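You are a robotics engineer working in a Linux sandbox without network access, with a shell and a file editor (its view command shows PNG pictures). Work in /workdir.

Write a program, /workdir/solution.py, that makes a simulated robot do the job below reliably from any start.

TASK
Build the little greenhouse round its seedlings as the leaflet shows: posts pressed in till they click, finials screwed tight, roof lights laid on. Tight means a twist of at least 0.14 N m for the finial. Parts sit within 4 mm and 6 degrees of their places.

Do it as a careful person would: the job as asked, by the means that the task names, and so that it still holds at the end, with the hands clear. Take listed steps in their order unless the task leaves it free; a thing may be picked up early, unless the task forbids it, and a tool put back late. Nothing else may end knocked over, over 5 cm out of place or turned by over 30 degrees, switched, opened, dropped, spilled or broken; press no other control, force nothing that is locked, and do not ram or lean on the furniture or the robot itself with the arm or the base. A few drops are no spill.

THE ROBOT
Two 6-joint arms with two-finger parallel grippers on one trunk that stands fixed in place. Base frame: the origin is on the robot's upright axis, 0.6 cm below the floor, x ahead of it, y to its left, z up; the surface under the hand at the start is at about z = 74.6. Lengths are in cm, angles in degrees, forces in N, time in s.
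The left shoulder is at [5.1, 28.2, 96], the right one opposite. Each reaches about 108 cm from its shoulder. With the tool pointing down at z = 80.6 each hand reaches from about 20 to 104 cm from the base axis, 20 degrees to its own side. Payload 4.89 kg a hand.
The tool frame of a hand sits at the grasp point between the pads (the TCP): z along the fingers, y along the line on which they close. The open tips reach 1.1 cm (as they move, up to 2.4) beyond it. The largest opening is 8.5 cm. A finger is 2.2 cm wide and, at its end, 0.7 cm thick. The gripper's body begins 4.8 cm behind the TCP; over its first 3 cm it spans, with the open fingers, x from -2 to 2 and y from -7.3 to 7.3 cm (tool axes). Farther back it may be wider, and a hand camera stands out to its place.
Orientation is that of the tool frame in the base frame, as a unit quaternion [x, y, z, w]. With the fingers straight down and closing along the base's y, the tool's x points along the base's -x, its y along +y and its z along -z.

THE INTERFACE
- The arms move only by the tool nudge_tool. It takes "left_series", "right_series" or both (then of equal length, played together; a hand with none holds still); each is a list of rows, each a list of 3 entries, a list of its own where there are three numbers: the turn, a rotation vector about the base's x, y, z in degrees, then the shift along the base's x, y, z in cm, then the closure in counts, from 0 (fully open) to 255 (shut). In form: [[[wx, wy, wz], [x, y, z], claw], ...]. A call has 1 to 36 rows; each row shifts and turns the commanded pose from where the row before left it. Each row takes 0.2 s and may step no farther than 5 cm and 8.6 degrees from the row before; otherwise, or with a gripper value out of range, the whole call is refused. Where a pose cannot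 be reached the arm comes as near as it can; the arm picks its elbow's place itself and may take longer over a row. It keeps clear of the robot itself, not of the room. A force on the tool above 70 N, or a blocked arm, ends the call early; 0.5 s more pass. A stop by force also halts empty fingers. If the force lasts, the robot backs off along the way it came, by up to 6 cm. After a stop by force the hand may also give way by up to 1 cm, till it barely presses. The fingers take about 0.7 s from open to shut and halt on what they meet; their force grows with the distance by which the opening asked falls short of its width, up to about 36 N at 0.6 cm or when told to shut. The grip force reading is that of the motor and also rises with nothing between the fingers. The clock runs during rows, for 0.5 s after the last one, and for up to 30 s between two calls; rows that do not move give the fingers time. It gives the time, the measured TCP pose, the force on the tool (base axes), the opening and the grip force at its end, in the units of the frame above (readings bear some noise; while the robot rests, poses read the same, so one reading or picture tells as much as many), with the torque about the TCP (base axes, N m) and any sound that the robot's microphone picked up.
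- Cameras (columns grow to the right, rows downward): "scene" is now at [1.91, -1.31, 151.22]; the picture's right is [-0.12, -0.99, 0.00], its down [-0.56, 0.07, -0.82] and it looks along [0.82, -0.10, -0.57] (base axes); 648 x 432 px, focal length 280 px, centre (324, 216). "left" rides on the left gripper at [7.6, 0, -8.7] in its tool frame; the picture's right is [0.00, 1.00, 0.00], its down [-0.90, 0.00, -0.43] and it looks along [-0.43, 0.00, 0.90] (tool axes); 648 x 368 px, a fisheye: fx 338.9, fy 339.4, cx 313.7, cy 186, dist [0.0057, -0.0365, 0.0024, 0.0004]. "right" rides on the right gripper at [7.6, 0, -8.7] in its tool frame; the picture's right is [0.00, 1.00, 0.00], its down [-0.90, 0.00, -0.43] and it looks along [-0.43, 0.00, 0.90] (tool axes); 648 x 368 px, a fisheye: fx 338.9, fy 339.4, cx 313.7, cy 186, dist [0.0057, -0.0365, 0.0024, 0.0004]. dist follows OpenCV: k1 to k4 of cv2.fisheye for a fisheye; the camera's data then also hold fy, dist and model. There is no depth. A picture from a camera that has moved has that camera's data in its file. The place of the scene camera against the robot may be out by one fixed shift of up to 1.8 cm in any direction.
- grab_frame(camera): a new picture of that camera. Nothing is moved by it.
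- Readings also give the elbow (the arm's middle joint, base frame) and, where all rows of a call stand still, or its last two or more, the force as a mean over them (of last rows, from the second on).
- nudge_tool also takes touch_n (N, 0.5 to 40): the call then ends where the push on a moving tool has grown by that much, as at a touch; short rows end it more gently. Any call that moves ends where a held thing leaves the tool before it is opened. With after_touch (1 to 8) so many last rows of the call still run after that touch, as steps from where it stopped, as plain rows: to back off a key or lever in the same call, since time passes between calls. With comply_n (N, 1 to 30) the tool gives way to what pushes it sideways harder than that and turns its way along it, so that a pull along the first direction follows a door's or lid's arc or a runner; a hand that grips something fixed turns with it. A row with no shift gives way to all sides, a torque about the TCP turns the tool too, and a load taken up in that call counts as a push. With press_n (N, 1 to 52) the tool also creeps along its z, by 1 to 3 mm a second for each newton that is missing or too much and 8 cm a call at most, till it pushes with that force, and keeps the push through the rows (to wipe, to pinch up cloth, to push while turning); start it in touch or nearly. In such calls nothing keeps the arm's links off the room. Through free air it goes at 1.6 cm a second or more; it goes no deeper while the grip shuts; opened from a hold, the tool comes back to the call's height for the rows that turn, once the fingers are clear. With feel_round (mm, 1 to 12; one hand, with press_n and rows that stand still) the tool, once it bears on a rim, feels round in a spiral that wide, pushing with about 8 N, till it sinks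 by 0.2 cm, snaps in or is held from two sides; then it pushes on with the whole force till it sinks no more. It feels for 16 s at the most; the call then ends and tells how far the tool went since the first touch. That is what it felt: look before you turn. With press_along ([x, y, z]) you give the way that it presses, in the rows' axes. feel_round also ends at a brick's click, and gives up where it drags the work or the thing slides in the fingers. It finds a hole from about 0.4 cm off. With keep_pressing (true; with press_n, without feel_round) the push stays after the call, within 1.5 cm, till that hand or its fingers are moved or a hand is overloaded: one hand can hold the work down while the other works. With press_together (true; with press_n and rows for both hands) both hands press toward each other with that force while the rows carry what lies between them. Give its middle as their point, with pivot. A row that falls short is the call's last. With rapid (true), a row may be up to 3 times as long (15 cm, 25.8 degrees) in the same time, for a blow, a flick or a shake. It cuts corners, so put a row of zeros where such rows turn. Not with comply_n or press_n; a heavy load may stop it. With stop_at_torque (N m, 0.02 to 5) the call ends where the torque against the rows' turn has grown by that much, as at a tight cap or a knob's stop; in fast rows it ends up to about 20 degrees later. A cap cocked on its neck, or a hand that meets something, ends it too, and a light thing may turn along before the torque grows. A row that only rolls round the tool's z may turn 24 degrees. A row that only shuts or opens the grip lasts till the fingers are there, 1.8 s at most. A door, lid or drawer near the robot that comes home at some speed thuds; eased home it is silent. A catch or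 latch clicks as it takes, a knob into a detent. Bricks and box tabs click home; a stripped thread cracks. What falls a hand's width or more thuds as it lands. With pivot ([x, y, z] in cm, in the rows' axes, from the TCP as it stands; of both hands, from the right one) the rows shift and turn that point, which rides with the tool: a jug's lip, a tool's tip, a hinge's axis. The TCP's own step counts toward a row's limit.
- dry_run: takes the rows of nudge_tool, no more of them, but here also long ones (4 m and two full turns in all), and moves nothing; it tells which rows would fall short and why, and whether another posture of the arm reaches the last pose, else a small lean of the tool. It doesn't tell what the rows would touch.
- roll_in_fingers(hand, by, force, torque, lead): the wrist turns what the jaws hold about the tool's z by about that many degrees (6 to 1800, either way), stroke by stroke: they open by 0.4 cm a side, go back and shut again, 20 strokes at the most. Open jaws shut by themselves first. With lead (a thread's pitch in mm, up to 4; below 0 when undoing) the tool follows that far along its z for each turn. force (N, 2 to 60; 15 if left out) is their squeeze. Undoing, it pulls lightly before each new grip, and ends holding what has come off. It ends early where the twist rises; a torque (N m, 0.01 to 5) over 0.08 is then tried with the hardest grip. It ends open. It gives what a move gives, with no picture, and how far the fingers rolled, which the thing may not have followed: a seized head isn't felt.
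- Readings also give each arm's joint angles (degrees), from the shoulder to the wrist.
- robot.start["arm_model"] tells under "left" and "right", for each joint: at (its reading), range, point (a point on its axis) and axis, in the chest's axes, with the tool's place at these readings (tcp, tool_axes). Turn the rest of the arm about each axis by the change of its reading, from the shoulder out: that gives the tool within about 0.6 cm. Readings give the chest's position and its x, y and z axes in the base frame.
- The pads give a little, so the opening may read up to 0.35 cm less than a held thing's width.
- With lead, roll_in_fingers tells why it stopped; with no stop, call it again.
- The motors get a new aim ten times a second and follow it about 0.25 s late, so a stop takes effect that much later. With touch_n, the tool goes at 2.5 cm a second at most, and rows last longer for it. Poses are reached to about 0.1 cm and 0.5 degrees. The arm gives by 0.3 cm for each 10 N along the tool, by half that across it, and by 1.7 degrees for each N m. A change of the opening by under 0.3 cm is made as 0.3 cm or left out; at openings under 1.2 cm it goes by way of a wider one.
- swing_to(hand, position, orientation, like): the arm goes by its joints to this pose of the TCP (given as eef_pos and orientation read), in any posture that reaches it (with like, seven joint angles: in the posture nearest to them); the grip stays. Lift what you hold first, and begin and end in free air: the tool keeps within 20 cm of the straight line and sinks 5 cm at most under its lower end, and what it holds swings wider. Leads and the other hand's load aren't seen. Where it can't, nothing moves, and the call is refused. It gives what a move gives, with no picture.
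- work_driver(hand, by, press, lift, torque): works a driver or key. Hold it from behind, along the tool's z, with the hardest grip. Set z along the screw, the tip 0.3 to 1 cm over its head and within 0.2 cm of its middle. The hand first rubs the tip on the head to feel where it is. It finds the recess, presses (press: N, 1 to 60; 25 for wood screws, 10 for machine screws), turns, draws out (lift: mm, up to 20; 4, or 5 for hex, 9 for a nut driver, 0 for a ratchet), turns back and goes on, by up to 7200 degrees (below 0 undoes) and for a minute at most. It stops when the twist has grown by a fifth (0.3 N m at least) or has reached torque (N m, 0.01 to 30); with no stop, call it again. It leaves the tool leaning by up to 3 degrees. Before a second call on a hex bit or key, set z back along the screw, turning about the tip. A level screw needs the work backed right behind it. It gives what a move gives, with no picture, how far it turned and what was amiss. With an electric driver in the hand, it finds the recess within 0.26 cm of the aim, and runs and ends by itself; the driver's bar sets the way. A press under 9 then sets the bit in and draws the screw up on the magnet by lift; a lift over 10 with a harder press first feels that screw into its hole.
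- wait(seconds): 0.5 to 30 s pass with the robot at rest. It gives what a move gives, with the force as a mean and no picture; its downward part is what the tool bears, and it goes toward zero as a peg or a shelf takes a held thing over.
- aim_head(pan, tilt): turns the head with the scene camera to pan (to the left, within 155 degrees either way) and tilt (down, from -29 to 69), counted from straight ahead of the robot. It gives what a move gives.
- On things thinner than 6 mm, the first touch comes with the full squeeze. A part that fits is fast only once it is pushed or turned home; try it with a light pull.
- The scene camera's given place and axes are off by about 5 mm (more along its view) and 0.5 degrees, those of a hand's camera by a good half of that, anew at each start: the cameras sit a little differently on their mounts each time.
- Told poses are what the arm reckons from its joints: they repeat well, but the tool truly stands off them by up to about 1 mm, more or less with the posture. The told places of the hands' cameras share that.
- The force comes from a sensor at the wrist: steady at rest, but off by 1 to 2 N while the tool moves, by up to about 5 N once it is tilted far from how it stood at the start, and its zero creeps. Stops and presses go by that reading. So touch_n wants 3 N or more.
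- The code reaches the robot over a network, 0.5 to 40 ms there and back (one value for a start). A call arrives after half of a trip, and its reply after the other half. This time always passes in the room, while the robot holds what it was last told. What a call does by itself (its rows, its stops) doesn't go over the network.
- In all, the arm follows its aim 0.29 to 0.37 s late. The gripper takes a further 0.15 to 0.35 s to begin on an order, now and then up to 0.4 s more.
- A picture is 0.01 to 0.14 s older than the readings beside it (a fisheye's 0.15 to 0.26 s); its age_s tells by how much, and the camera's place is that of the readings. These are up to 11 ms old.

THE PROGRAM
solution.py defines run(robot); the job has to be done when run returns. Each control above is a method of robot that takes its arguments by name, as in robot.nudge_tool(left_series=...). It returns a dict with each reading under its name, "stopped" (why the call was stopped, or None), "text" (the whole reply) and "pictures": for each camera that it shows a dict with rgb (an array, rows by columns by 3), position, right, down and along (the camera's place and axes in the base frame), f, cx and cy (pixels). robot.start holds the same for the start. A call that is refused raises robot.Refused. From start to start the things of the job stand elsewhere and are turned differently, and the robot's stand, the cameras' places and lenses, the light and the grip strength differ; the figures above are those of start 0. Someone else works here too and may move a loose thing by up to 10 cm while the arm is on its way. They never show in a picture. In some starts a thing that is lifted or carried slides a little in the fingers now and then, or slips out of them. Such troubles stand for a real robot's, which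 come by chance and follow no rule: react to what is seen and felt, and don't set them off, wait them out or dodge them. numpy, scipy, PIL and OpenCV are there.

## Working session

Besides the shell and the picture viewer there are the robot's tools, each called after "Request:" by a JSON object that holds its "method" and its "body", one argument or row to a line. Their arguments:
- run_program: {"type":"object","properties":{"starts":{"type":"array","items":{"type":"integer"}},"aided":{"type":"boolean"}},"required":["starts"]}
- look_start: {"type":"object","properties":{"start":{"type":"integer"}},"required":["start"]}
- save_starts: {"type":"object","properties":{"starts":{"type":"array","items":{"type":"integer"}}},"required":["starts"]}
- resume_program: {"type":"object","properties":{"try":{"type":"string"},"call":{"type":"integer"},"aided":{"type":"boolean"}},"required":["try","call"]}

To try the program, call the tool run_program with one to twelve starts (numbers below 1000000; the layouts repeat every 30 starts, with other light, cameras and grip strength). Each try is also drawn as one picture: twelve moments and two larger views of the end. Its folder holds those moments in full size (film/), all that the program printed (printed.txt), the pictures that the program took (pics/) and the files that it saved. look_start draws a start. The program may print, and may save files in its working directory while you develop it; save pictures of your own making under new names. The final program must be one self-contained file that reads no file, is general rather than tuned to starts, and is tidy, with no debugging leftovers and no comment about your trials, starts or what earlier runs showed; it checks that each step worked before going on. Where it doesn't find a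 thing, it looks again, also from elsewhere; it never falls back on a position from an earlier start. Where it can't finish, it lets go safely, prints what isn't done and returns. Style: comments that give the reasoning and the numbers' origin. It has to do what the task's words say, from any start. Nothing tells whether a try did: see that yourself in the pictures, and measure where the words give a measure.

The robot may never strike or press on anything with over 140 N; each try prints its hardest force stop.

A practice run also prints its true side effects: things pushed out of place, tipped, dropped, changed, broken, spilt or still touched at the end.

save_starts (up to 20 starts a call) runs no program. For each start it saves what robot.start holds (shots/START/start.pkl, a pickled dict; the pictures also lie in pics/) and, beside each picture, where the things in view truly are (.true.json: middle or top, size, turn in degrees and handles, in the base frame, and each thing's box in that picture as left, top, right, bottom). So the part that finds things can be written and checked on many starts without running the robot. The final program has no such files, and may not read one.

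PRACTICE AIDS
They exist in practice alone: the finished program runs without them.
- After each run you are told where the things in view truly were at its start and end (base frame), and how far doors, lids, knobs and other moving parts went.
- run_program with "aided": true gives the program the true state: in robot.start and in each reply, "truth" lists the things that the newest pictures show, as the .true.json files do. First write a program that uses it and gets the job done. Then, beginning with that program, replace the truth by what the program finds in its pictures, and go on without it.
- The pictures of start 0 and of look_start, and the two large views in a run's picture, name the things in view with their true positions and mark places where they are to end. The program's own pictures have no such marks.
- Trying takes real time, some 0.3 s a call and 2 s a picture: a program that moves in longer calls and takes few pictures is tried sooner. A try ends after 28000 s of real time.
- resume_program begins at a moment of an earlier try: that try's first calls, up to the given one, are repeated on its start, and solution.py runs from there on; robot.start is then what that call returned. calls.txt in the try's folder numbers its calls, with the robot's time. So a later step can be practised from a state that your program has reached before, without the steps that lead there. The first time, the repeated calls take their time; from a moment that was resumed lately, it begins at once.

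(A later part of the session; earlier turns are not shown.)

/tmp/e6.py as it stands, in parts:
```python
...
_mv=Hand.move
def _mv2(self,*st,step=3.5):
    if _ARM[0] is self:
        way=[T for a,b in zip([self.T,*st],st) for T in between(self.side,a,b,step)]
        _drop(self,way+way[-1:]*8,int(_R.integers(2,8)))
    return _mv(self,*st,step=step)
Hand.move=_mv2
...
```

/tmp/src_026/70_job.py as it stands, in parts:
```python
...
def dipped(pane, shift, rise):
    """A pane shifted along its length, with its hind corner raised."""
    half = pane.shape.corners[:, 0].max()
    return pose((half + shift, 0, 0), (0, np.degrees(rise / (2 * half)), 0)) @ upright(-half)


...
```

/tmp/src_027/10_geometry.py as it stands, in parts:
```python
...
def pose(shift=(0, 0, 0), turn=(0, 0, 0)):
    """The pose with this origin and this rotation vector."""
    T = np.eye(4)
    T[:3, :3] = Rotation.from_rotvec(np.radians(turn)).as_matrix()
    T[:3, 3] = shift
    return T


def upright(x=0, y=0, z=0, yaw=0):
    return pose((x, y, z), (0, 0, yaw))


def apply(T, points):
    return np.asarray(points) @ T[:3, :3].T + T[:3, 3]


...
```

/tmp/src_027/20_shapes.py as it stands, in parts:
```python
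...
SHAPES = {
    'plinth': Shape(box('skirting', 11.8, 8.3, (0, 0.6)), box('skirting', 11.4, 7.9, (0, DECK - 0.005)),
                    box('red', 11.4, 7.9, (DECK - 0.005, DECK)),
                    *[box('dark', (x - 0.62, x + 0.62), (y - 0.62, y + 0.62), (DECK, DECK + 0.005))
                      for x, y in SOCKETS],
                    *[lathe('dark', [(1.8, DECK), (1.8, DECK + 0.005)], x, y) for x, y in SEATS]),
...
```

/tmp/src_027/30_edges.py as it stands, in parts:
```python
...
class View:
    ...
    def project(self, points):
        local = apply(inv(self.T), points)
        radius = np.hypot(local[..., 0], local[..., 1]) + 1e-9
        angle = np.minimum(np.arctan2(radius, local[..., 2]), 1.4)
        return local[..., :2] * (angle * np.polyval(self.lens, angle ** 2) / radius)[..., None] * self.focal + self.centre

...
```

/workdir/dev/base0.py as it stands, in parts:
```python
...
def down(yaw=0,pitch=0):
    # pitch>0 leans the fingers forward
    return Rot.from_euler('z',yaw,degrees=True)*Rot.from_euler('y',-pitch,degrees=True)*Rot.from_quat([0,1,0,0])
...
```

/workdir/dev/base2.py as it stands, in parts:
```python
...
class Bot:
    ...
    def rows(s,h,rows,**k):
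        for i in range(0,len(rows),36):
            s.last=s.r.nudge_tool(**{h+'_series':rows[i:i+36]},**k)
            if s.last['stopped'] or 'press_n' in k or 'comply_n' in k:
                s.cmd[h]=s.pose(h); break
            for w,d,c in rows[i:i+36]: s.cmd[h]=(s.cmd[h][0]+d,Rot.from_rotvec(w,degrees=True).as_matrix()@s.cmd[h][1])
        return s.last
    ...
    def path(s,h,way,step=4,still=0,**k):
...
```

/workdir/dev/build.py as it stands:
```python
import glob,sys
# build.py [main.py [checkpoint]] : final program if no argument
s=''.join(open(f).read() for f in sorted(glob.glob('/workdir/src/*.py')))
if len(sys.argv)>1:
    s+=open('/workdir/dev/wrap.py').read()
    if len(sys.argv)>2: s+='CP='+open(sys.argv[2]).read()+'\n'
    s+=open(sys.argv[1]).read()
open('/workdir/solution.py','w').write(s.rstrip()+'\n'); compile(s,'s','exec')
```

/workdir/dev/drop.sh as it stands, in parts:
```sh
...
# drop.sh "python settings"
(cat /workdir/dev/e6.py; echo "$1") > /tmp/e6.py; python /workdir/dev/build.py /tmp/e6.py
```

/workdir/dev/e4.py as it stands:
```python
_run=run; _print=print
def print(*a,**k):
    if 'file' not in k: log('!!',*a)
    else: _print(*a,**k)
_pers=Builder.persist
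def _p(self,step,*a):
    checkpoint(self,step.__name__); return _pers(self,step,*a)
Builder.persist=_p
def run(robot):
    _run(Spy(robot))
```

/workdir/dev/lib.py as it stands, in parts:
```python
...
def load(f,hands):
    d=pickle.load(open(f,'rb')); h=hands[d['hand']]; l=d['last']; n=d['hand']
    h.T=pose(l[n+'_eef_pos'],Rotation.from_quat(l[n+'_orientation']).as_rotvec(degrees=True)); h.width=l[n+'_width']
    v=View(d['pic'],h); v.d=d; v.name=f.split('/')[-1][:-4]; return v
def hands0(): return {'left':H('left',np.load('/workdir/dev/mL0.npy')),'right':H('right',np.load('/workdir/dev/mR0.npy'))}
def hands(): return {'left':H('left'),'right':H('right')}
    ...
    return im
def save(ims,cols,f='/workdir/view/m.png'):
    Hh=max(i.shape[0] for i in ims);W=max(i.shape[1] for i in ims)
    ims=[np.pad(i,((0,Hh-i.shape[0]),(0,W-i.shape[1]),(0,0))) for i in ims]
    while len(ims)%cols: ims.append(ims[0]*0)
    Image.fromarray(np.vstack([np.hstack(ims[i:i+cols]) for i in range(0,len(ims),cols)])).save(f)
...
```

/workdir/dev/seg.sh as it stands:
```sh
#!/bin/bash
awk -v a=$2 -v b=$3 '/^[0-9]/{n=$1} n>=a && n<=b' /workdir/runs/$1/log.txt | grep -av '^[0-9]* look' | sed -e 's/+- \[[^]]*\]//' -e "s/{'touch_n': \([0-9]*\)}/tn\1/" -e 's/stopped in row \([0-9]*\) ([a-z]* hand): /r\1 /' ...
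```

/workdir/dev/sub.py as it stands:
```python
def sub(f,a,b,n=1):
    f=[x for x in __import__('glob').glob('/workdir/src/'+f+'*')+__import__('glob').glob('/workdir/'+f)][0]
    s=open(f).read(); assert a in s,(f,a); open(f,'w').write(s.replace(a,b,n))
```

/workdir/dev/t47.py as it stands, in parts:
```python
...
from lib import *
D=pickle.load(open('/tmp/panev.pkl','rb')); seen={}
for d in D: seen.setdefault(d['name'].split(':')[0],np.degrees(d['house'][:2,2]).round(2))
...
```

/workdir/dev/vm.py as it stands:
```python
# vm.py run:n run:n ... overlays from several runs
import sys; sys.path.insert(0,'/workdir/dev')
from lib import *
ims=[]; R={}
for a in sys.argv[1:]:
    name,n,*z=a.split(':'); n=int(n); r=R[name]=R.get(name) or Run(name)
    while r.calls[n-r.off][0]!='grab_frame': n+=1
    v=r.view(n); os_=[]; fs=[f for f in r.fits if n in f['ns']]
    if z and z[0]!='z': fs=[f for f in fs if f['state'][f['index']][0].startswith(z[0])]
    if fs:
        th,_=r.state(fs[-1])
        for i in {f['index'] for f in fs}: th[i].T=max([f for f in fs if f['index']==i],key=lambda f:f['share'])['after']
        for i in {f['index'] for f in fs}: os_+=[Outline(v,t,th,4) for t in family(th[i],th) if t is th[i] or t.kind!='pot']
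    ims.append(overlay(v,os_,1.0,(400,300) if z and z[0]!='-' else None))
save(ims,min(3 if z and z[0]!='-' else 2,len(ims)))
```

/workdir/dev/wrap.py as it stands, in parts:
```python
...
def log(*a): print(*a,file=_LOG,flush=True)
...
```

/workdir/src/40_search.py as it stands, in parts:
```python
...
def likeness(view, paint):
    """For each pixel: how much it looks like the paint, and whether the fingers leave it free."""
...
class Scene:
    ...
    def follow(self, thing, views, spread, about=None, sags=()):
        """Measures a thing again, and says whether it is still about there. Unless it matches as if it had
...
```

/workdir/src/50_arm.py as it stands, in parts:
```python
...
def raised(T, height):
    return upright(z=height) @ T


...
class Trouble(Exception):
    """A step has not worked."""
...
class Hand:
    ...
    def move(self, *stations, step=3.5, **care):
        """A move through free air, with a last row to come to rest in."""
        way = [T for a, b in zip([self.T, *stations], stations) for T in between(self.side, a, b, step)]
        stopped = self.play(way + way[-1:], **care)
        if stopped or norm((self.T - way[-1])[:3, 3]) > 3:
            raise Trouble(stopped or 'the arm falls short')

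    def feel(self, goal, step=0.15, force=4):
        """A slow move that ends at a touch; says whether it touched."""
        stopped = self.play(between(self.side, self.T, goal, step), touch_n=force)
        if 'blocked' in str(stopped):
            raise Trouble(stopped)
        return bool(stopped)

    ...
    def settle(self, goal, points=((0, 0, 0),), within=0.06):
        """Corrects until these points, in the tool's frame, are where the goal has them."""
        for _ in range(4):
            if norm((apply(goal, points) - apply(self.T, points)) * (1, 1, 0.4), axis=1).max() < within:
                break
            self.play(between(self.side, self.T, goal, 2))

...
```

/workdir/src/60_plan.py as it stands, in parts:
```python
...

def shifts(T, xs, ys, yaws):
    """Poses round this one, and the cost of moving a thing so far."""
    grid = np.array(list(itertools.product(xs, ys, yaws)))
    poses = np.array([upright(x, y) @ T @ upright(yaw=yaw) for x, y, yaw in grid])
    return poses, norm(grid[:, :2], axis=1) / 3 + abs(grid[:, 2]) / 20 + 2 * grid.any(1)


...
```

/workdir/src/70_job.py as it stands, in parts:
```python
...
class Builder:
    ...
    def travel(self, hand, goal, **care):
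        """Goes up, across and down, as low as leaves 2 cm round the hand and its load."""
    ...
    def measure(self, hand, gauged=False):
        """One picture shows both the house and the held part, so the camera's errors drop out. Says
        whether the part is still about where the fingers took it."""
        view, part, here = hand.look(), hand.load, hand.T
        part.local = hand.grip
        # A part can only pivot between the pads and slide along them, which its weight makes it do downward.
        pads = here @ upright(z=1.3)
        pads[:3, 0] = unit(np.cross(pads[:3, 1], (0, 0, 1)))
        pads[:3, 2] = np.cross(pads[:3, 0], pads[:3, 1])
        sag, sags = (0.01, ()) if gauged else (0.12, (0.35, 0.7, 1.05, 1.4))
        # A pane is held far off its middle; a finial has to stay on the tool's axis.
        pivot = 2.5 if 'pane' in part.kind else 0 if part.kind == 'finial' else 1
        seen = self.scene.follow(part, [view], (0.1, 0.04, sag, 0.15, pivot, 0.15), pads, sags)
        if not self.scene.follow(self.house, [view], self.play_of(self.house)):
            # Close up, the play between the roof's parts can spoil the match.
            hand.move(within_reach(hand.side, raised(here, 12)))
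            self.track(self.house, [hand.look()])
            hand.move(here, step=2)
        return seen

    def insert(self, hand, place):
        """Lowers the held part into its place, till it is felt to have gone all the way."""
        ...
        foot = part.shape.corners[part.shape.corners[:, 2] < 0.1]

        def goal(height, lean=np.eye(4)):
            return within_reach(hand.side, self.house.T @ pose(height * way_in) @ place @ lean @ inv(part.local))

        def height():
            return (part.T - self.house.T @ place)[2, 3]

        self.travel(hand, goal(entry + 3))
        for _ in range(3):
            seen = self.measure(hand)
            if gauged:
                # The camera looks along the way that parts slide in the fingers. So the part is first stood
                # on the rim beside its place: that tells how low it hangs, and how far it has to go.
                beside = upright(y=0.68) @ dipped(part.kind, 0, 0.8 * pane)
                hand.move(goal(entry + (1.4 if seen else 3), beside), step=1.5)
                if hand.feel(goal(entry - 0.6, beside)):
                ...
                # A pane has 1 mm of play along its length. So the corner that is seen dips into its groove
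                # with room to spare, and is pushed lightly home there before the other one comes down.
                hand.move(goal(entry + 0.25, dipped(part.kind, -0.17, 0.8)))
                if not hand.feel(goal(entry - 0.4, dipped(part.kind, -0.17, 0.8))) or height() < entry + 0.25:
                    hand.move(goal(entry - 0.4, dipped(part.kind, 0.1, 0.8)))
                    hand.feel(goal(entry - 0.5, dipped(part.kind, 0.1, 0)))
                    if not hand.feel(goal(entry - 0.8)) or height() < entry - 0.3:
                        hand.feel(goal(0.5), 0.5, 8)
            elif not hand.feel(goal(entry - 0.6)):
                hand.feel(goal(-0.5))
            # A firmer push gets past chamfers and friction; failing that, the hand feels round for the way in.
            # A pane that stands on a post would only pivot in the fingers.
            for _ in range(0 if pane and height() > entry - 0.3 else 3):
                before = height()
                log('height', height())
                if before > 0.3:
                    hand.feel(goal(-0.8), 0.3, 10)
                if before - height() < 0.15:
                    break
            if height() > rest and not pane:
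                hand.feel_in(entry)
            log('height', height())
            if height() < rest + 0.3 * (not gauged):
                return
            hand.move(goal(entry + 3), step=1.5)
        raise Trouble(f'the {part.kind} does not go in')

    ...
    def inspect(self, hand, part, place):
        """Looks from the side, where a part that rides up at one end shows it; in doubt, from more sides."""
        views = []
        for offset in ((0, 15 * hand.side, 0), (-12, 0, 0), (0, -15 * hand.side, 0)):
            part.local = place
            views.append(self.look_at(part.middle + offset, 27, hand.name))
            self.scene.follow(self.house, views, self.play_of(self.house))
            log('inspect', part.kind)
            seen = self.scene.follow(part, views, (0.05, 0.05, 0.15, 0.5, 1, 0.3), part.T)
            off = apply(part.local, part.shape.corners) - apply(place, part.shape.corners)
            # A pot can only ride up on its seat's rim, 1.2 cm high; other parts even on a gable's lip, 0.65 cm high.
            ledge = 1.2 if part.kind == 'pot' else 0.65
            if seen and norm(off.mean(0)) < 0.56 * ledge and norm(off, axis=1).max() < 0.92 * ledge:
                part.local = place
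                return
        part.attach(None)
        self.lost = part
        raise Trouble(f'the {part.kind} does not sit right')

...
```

```bash
cd /workdir && cat > dev/t48.py <<'E'
import sys; sys.path.insert(0,'/workdir/dev')
from lib import *
D=pickle.load(open('/tmp/panev.pkl','rb')); rows=[]; rows2=[]; rows3=[]
for d in D:
    view,T,pads=d['v'],d['T'],d['pads']
    angles=np.arange(-9,14,.1)
    arc=np.array([apply(pads@pose(turn=(0,a,0))@inv(pads)@T,(SHAPES[d['kind']].corners[:,0].max(),0,0)) for a in angles])
    px=view.project(arc).T[::-1]
    rows.append(np.stack([ndimage.map_coordinates(view.rgb[...,k],px,order=1) for k in range(3)],-1))
    rows2.append(255*np.repeat(ndimage.map_coordinates(likeness(view,'paper')[...,0],px,order=1)[:,None],3,1))
im=np.hstack([np.array(rows),np.array(rows2)]).astype(np.uint8)
Image.fromarray(cv2.resize(im,None,fx=3,fy=3,interpolation=0)).save('view/m.png')
E
python dev/t48.py
```

```text
(no output)
```

View /workdir/view/m.png

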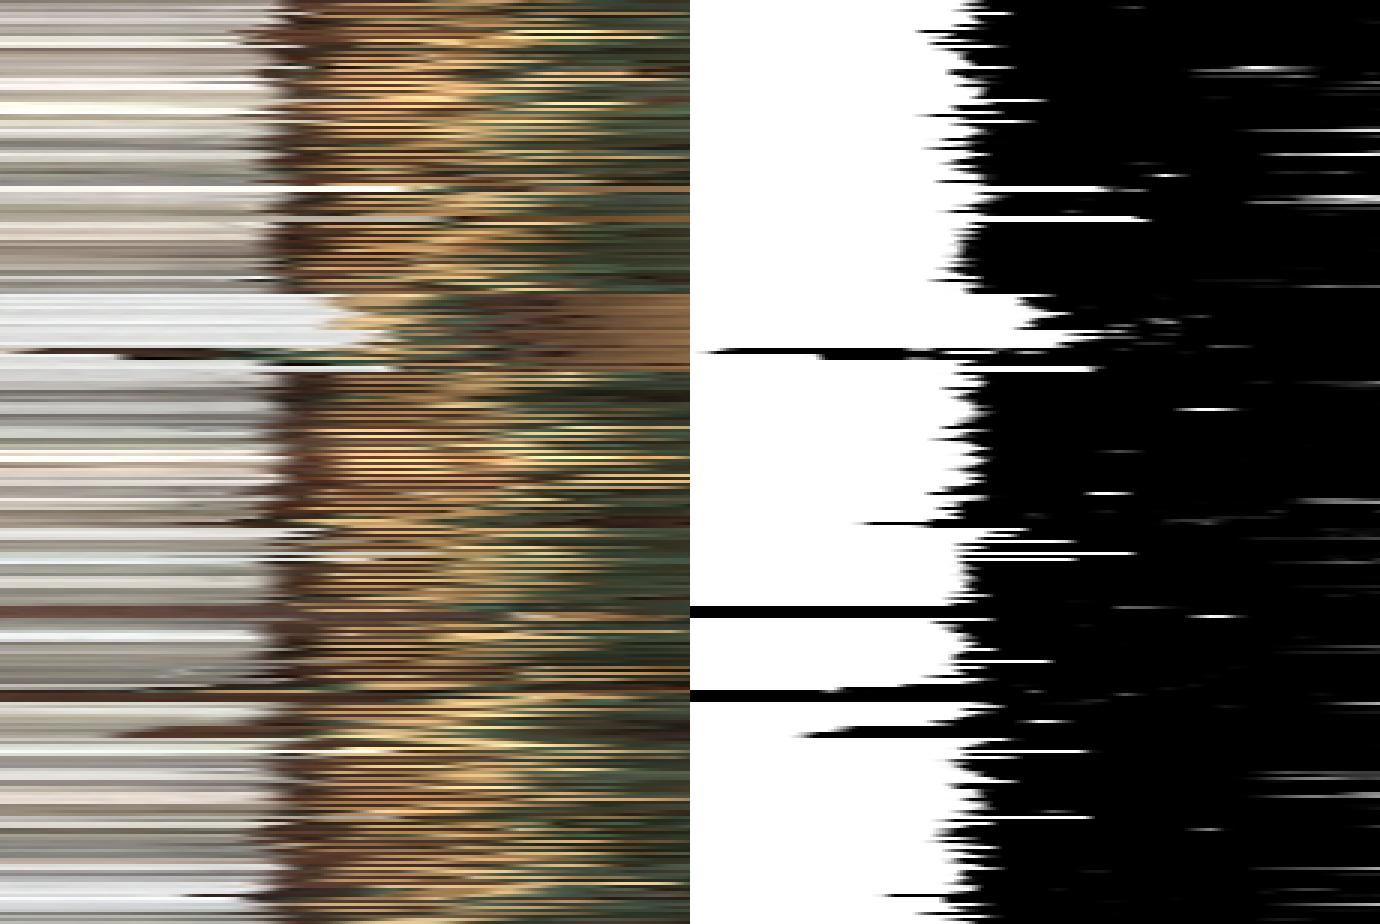

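```bash
cd /workdir && dev/seg.sh 027_start227 445 475 130 | grep -av ' [lr] [0-9]* \[' | head -50; python dev/vm.py 027_start227:443:- 027_start227:446:z 027_start227:448:z 027_start227:450:z
```

```text
 fit 446 short pane [-0.17 -0.04 0. -0.33 -1.22 -1.13] 0.29/0.20 of 387
 fit 446 short pane [-0.66 0.31 0. 1. 2.03 -1.47] 0.28/0.19 of 389
 fit 446 pane rack [-0.12 -0.97 0. 0. 0. -2.3 ] 0.20/0.13 of 378
seek pane rack 0.51053345 0.19677518896828283
 fit 446 pane rack [-0.04 0.24 0. 0. 0. -2.64] 0.20/0.13 of 325
seek pane rack 0.21938743 0.19603195667563214
 fit 446 pane rack [0.26 -0.01 0. 0. 0. -2.75] 0.23/0.15 of 385
seek pane rack 0.21595939 0.22703343041246526
 fit 446 pane rack [-0.11 0.11 0. 0. 0. 1.48] 0.12/0.05 of 194
seek pane rack 0.21025662 0.11912479873151877
 fit 446 pane rack [-0.56 -0.16 0. 0. 0. -2.63] 0.12/0.08 of 512
seek pane rack 0.20995036 0.11853621646217817
seek pane rack 0.68235236 0.28408157373440296
seek pane rack 0.6604324 0.2957123276312519
seek pane rack 0.59223646 0.28537454677879875
seek pane rack 0.5541466 0.15573912774083054
seek pane rack 0.48362315 0.12312146110091056
 fit 446 short pane [0.37 -0.13 0. 0. 0. 2.17] 0.14/0.11 of 368
seek short pane 0.22262593 0.13688932415905786
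 fit 446 short pane [-0.02 -0.06 0. 0. 0. -0.33] 0.08/0.08 of 312
seek short pane 0.18827726 0.07983280901725005
 fit 446 short pane [0.03 -0.01 0. 0. 0. -0.26] 0.05/0.06 of 152
seek short pane 0.17254879 0.04940153828685559
 fit 446 short pane [0.04 0.15 -0.12 -3.71 4.26 -1.91] 1.00/0.99 of 389
fallen short pane 1.6805000761709188 0.9961388145645448 [82.85 3.61 75.42] [-0.87 0.49 -0.1 ]
 fit 446 short pane [0.14 -0. -0.09 -2.88 3.85 0.8 ] 1.00/0.99 of 391
fallen short pane 1.6771375784686118 0.9961745521901109 [82.85 3.61 75.42] [-0.87 0.49 -0.1 ]
 fit 446 short pane [0.09 -0.04 -0.05 -2.24 4.14 0.97] 1.00/0.99 of 391
fallen short pane 1.6752846764223832 0.9961723966133536 [82.85 3.61 75.42] [-0.87 0.49 -0.1 ]
 fit 446 short pane [0.2 0.05 -0.4 1.82 6.95 -0.53] 1.00/0.99 of 388
fallen short pane 1.6562647396022137 0.996103396406817 [82.85 3.61 75.43] [0.87 -0.49 0.1 ]
 fit 446 short pane [0.16 0.19 -0.35 -7.05 1.89 -1.97] 0.99/0.98 of 390
fallen short pane 1.646462000041856 0.991482705548592 [82.85 3.61 75.42] [-0.87 0.49 -0.09]
 fit 446 short pane [0.06 -0.01 -0.09 1.68 5.62 2.17] 1.00/0.99 of 390
fallen short pane 1.6002988124985846 0.9961214674785656 [82.85 3.61 75.42] [0.87 -0.49 0.1 ]
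 fit 446 short pane [0.05 0.09 -0.1 1.69 5.45 0.62] 1.00/0.99 of 390
fallen short pane 1.5975920426734298 0.9961200589890479 [82.85 3.61 75.42] [0.87 -0.49 0.1 ]
 fit 446 short pane [0.62 1.07 -0.23 -7.74 6.76 -3.74] 0.99/0.98 of 352
fallen short pane 1.5742683286273784 0.9910917514384471 [82.85 3.61 75.41] [0.87 -0.49 0.1 ]
 fit 446 short pane [0.62 0.5 -0.51 -2.58 9.09 -1.38] 0.99/0.98 of 389
fallen short pane 1.5535034698818713 0.9914030894967778 [82.85 3.61 75.43] [0.87 -0.49 0.1 ]
 fit 446 short pane [0.5 0.55 -0.43 -4.12 8.12 -0.35] 0.99/0.98 of 389
fallen short pane 1.5520851212452937 0.9914233457523214 [82.85 3.61 75.43] [0.87 -0.49 0.1 ]
 fit 446 short pane [-0.1 0. 0.09 -1.85 1.23 0.56] 1.00/0.99 of 391
fallen short pane 1.5401049779065614 0.9961740088539207 [82.85 3.61 75.42] [-0.87 0.49 -0.1 ]
 fit 446 short pane [0.52 -0.21 -0.68 12.37 14.98 1.62] 0.84/0.62 of 368
fallen short pane 1.5379198512109415 0.8350421796026919 [82.83 3.62 75.44] [0.86 -0.49 0.11]
 fit 470 short pane [0.02 -0.06 -0.02 1.54 5.12 -0.28] 0.88/0.80 of 408
fallen short pane 1.7019748270008748 0.8843629688964874 [82.87 3.65 75.45] [0.87 -0.49 0.08]
 fit 470 short pane [-0.09 -0.03 0.12 1.58 3.59 0.21] 0.88/0.81 of 408
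```

View /workdir/view/m.png

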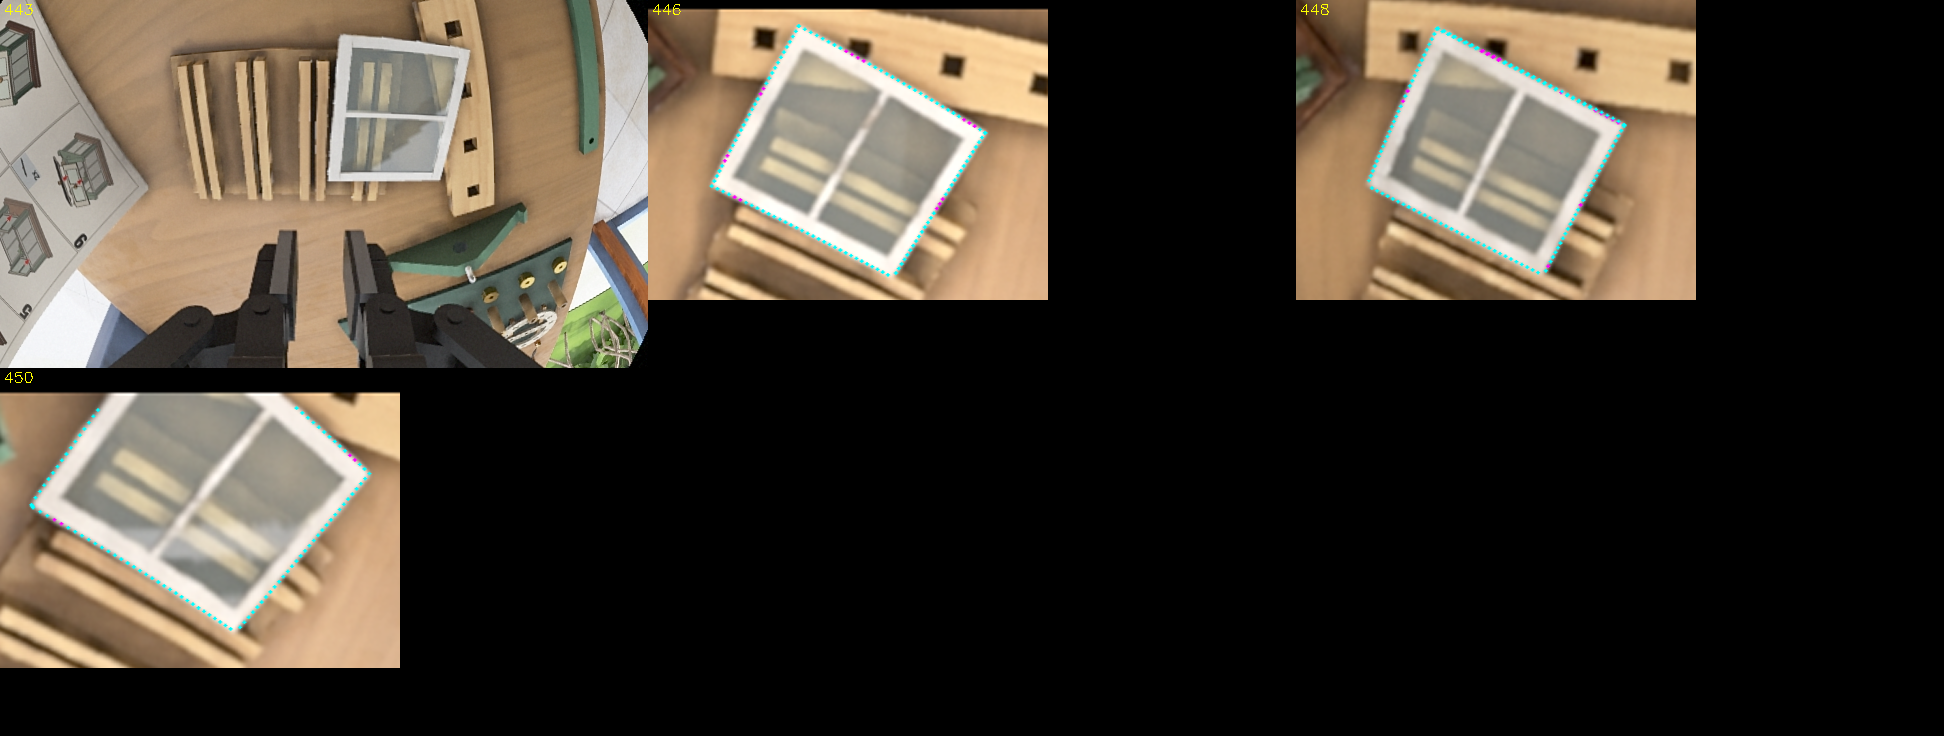

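```bash
cd /workdir && cat > /tmp/p2.py <<'E'
import sys; sys.path.insert(0,'/workdir/dev')
from sub import sub
sub('60',"""def shifts(T, xs, ys, yaws):""",'''def pivoted(pane, view, pads):
    """The pose of a held pane that may have pivoted between the pads. Seen edge-on it is a pale stripe,
    which ends at its lower corner; an outline would be caught by the bright pin on the post behind."""
    angles, corner = np.arange(-15, 15, 0.1), (pane.shape.corners[:, 0].max(), 0, 0)
    poses = [pads @ pose(turn=(0, angle, 0)) @ inv(pads) @ pane.T for angle in angles]
    pixels = view.project(np.array([apply(T, corner) for T in poses]))
    pale = ndimage.map_coordinates(likeness(view, 'paper')[..., 0], pixels.T[::-1], order=1)
    end = max(0, np.argmax(np.cumsum(pale - 0.5)) - 2)      # blur lengthens the stripe by half a pixel
    hidden = apply(inv(poses[end]), view.T[:3, 3])[0] < corner[0] + 0.35     # by the upper corner
    log('pivot', angles[end], hidden)
    return pane.T if hidden and angles[end] > 0 else poses[end]


def shifts(T, xs, ys, yaws):''')
sub('70',"""        # A pane is held far off its middle; a finial has to stay on the tool's axis.
        pivot = 2.5 if 'pane' in part.kind else 0 if part.kind == 'finial' else 1
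        seen = self.scene.follow(part, [view], (0.1, 0.04, sag, 0.15, pivot, 0.15), pads, sags)
""","""        play = 0.1, 0.04, sag, 0.15, part.kind != 'finial', 0.15     # a finial has to stay on the tool's axis
        if 'pane' in part.kind:
            part.T, play, sags = pivoted(part, view, pads), (0, 0.04, 0, 0.15, 0, 0.15), ()
        seen = self.scene.follow(part, [view], play, pads, sags)
""")
old=open('/workdir/src/70_job.py').read()
a=old.index("        self.travel(hand, goal(entry + 3))"); b=old.index("            elif not hand.feel(goal(entry - 0.6)):")
new='''        def askew(shift):
            """A pane is held with its hind corner raised, so that only the one that is seen can touch."""
            return dipped(part.kind, shift, 0.8) if pane else np.eye(4)

        self.travel(hand, goal(entry + 3, askew(-0.8)))
        for _ in range(3):
            seen = self.measure(hand)
            if gauged:
                # The camera looks along the way that parts slide in the fingers. So the part is first stood
                # on the rim beside its place: that tells how low it hangs, and how far it has to go.
                beside = upright(y=0.68) @ askew(0)
                hand.move(goal(entry + 2.8, beside), step=1.5)
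                if hand.feel(goal(entry - 1.2, beside)):
                    log('gauge', part.kind, height() - entry - beside[2, 3])
                    part.T = raised(part.T, entry + beside[2, 3] - height())
                    hand.grip = part.local
            if gauged or seen:
                # A gable would hide both its posts from the camera if it were right over them.
                hand.move(goal(entry + 0.6, upright(y=2.4 * (part.kind == 'gable')) @ askew(-0.17)), step=1.5)
            if not self.measure(hand, gauged):
                raise Trouble(f'the {part.kind} has slid in the fingers')
            hand.settle(goal(entry + 0.4, askew(-0.17)), apply(part.local, foot))
            if pane:
                # A pane has 1 mm of play along its length. So the corner that is seen dips into its groove
                # with room to spare, and is pushed lightly home there before the other one comes down.
                if not hand.feel(goal(entry - 0.4, askew(-0.17))) or height() < entry + 0.25:
                    hand.move(goal(entry - 0.4, askew(0.1)))
                    hand.feel(goal(entry - 0.5, upright(0.1)))
                    if not hand.feel(goal(entry - 0.8)) or height() < entry - 0.3:
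                        hand.feel(goal(0.5), 0.5, 8)
'''
open('/workdir/src/70_job.py','w').write(old[:a]+new+old[b:])
sub('70',"""            hand.move(goal(entry + 3), step=1.5)
        raise""","""            if part.kind == 'finial':   # if its thread has caught after all, it would lift the roof off
                back = hand.T @ upright(yaw=-60)
                hand.move(back, raised(back, 1), step=0.5)
            hand.move(goal(entry + 1), goal(entry + 3, askew(-0.8)), step=1.5)
        raise""")
E
python /tmp/p2.py; sed -n '/    def measure/,/    def press_home/p' src/70_job.py
```

```text
    def measure(self, hand, gauged=False):
        """One picture shows both the house and the held part, so the camera's errors drop out. Says
        whether the part is still about where the fingers took it."""
        view, part, here = hand.look(), hand.load, hand.T
        part.local = hand.grip
        # A part can only pivot between the pads and slide along them, which its weight makes it do downward.
        pads = here @ upright(z=1.3)
        pads[:3, 0] = unit(np.cross(pads[:3, 1], (0, 0, 1)))
        pads[:3, 2] = np.cross(pads[:3, 0], pads[:3, 1])
        sag, sags = (0.01, ()) if gauged else (0.12, (0.35, 0.7, 1.05, 1.4))
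        play = 0.1, 0.04, sag, 0.15, part.kind != 'finial', 0.15     # a finial has to stay on the tool's axis
        if 'pane' in part.kind:
            part.T, play, sags = pivoted(part, view, pads), (0, 0.04, 0, 0.15, 0, 0.15), ()
        seen = self.scene.follow(part, [view], play, pads, sags)
        if not self.scene.follow(self.house, [view], self.play_of(self.house)):
            # Close up, the play between the roof's parts can spoil the match.
            hand.move(within_reach(hand.side, raised(here, 12)))
            self.track(self.house, [hand.look()])
            hand.move(here, step=2)
        return seen

    def insert(self, hand, place):
        """Lowers the held part into its place, till it is felt to have gone all the way."""
        part = hand.load
        entry, pane = HANDLING[part.kind].entry, 'pane' in part.kind
        gauged = part.kind not in ('pot', 'roof light')                 # these two have play to spare
        # A finial's thread takes it 0.6 above home; pots and panes slide the last bit by their own weight.
        rest = 0.77 if part.kind == 'finial' else 0.6 if pane or part.kind == 'pot' else 0.3
        way_in = unit(place[:3, 2] + (0, 0, 1))                         # a roof light has to pass the beam
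        foot = part.shape.corners[part.shape.corners[:, 2] < 0.1]

        def goal(height, lean=np.eye(4)):
            return within_reach(hand.side, self.house.T @ pose(height * way_in) @ place @ lean @ inv(part.local))

        def height():
            return (part.T - self.house.T @ place)[2, 3]

        def askew(shift):
            """A pane is held with its hind corner raised, so that only the one that is seen can touch."""
            return dipped(part.kind, shift, 0.8) if pane else np.eye(4)

        self.travel(hand, goal(entry + 3, askew(-0.8)))
        for _ in range(3):
            seen = self.measure(hand)
            if gauged:
                # The camera looks along the way that parts slide in the fingers. So the part is first stood
                # on the rim beside its place: that tells how low it hangs, and how far it has to go.
                beside = upright(y=0.68) @ askew(0)
                hand.move(goal(entry + 2.8, beside), step=1.5)
                if hand.feel(goal(entry - 1.2, beside)):
                    log('gauge', part.kind, height() - entry - beside[2, 3])
                    part.T = raised(part.T, entry + beside[2, 3] - height())
                    hand.grip = part.local
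            if gauged or seen:
                # A gable would hide both its posts from the camera if it were right over them.
                hand.move(goal(entry + 0.6, upright(y=2.4 * (part.kind == 'gable')) @ askew(-0.17)), step=1.5)
            if not self.measure(hand, gauged):
                raise Trouble(f'the {part.kind} has slid in the fingers')
            hand.settle(goal(entry + 0.4, askew(-0.17)), apply(part.local, foot))
            if pane:
                # A pane has 1 mm of play along its length. So the corner that is seen dips into its groove
                # with room to spare, and is pushed lightly home there before the other one comes down.
                if not hand.feel(goal(entry - 0.4, askew(-0.17))) or height() < entry + 0.25:
                    hand.move(goal(entry - 0.4, askew(0.1)))
                    hand.feel(goal(entry - 0.5, upright(0.1)))
                    if not hand.feel(goal(entry - 0.8)) or height() < entry - 0.3:
                        hand.feel(goal(0.5), 0.5, 8)
            elif not hand.feel(goal(entry - 0.6)):
                hand.feel(goal(-0.5))
            # A firmer push gets past chamfers and friction; failing that, the hand feels round for the way in.
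            # A pane that stands on a post would only pivot in the fingers.
            for _ in range(0 if pane and height() > entry - 0.3 else 3):
                before = height()
                log('height', height())
                if before > 0.3:
                    hand.feel(goal(-0.8), 0.3, 10)
                if before - height() < 0.15:
                    break
            if height() > rest and not pane:
                hand.feel_in(entry)
            log('height', height())
            if height() < rest + 0.3 * (not gauged):
                return
            if part.kind == 'finial':   # if its thread has caught after all, it would lift the roof off
                back = hand.T @ upright(yaw=-60)
                hand.move(back, raised(back, 1), step=0.5)
            hand.move(goal(entry + 1), goal(entry + 3, askew(-0.8)), step=1.5)
        raise Trouble(f'the {part.kind} does not go in')

    def press_home(self, hand):
```

```bash
cd /workdir && python - <<'E'
import sys; sys.path.insert(0,'/workdir/dev')
from sub import sub
sub('70',"""            # A pot can only ride up""","""            log('inspected', part.kind, seen, norm(off.mean(0)), norm(off, axis=1).max())
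            # A pot can only ride up""")
sub('70',"            log('inspect', part.kind)\n","")
sub('dev/e6.py',"def _mv2(self,*st,step=3.5):","def _mv2(self,*st,step=3.5,**k):")
sub('dev/e6.py',"return _mv(self,*st,step=step)","return _mv(self,*st,step=step,**k)")
E
cat dev/e4.py > dev/e7.py; cat >> dev/e7.py <<'E'
_ins=Builder.insert; _tested=[]
def _i(self,hand,place):
    _ins(self,hand,place)
    if hand.load.kind=='finial' and not _tested and int(100*abs(hand.robot.start['left_eef_pos'][0]))%3==0:
        _tested.append(1); log('!! UNDO TEST')
        back=hand.T@upright(yaw=-60); hand.move(back,raised(back,1),step=.5); hand.move(raised(hand.T,3),step=1.5)
        _ins(self,hand,place)
Builder.insert=_i
E
python dev/build.py dev/e7.py; cp -r src /tmp/src_028; cat dev/sum.py
```

```text
# sum.py RUNPREFIX: troubles, screwing, gauge stats
import sys,glob,re,collections,numpy as np
G=collections.defaultdict(list); Hh=collections.defaultdict(list)
for d in sorted(glob.glob(f'/workdir/runs/{sys.argv[1]}*'),key=lambda d:int(d.split('start')[-1])):
    L=open(d+'/log.txt').read().split('\n'); n=0; out=[]; kind=None; last=None; deg=0; fr=[]; insp=collections.Counter()
    for l in L:
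        if l[:1].isdigit(): n=int(l.split()[0])
        if l.startswith('>> install'): kind=re.match(r'>> install ([a-z ]*) \[',l)[1]; deg=0; k=0
        if l.startswith('gauge'): G[kind].append((float(l.split()[-1]),d.split('start')[-1],n))
        if l.startswith('height'): last=float(l.split()[1])
        if l.startswith('>> let_go') and last is not None: Hh[kind].append(last); last=None
        if l.startswith('inspect'):
            k+=1
            if k>1: out.append(f'{n}:relook {kind}')
        if 'feel_round' in l: out.append(f'{n}:feel_round {kind} {last:.2f}')
        if 'thud' in l or 'crack' in l: out.append(f'{n}:'+l[l.index('heard'):][:20])
        m=re.search(r'fingers rolled: (-?[\d.]+)',l)
        if m:
            deg+=float(m[1])
            if 'stopped' in l: out.append('%d%s'%(deg,'T' if 'asked for' in l else l[l.index('stopped'):]))
        if l.startswith('!!'): out.append(f'{n}:'+l[3:].replace('; trying again','').replace('The greenhouse is built.','BUILT').replace('the ','')[:110])
    print(d.split('start')[-1],' | '.join(out))
for k in Hh:
    g=np.array([a[0] for a in G[k]] or [0]); h=np.array(Hh[k])
    print('%-10s gauge %.2f..%.2f..%.2f final %.2f..%.2f..%.2f'%(k,g.min(),np.median(g),g.max(),h.min(),np.median(h),h.max()),[('%.2f'%a,b,c) for a,b,c in G[k] if abs(a)>.3])
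```

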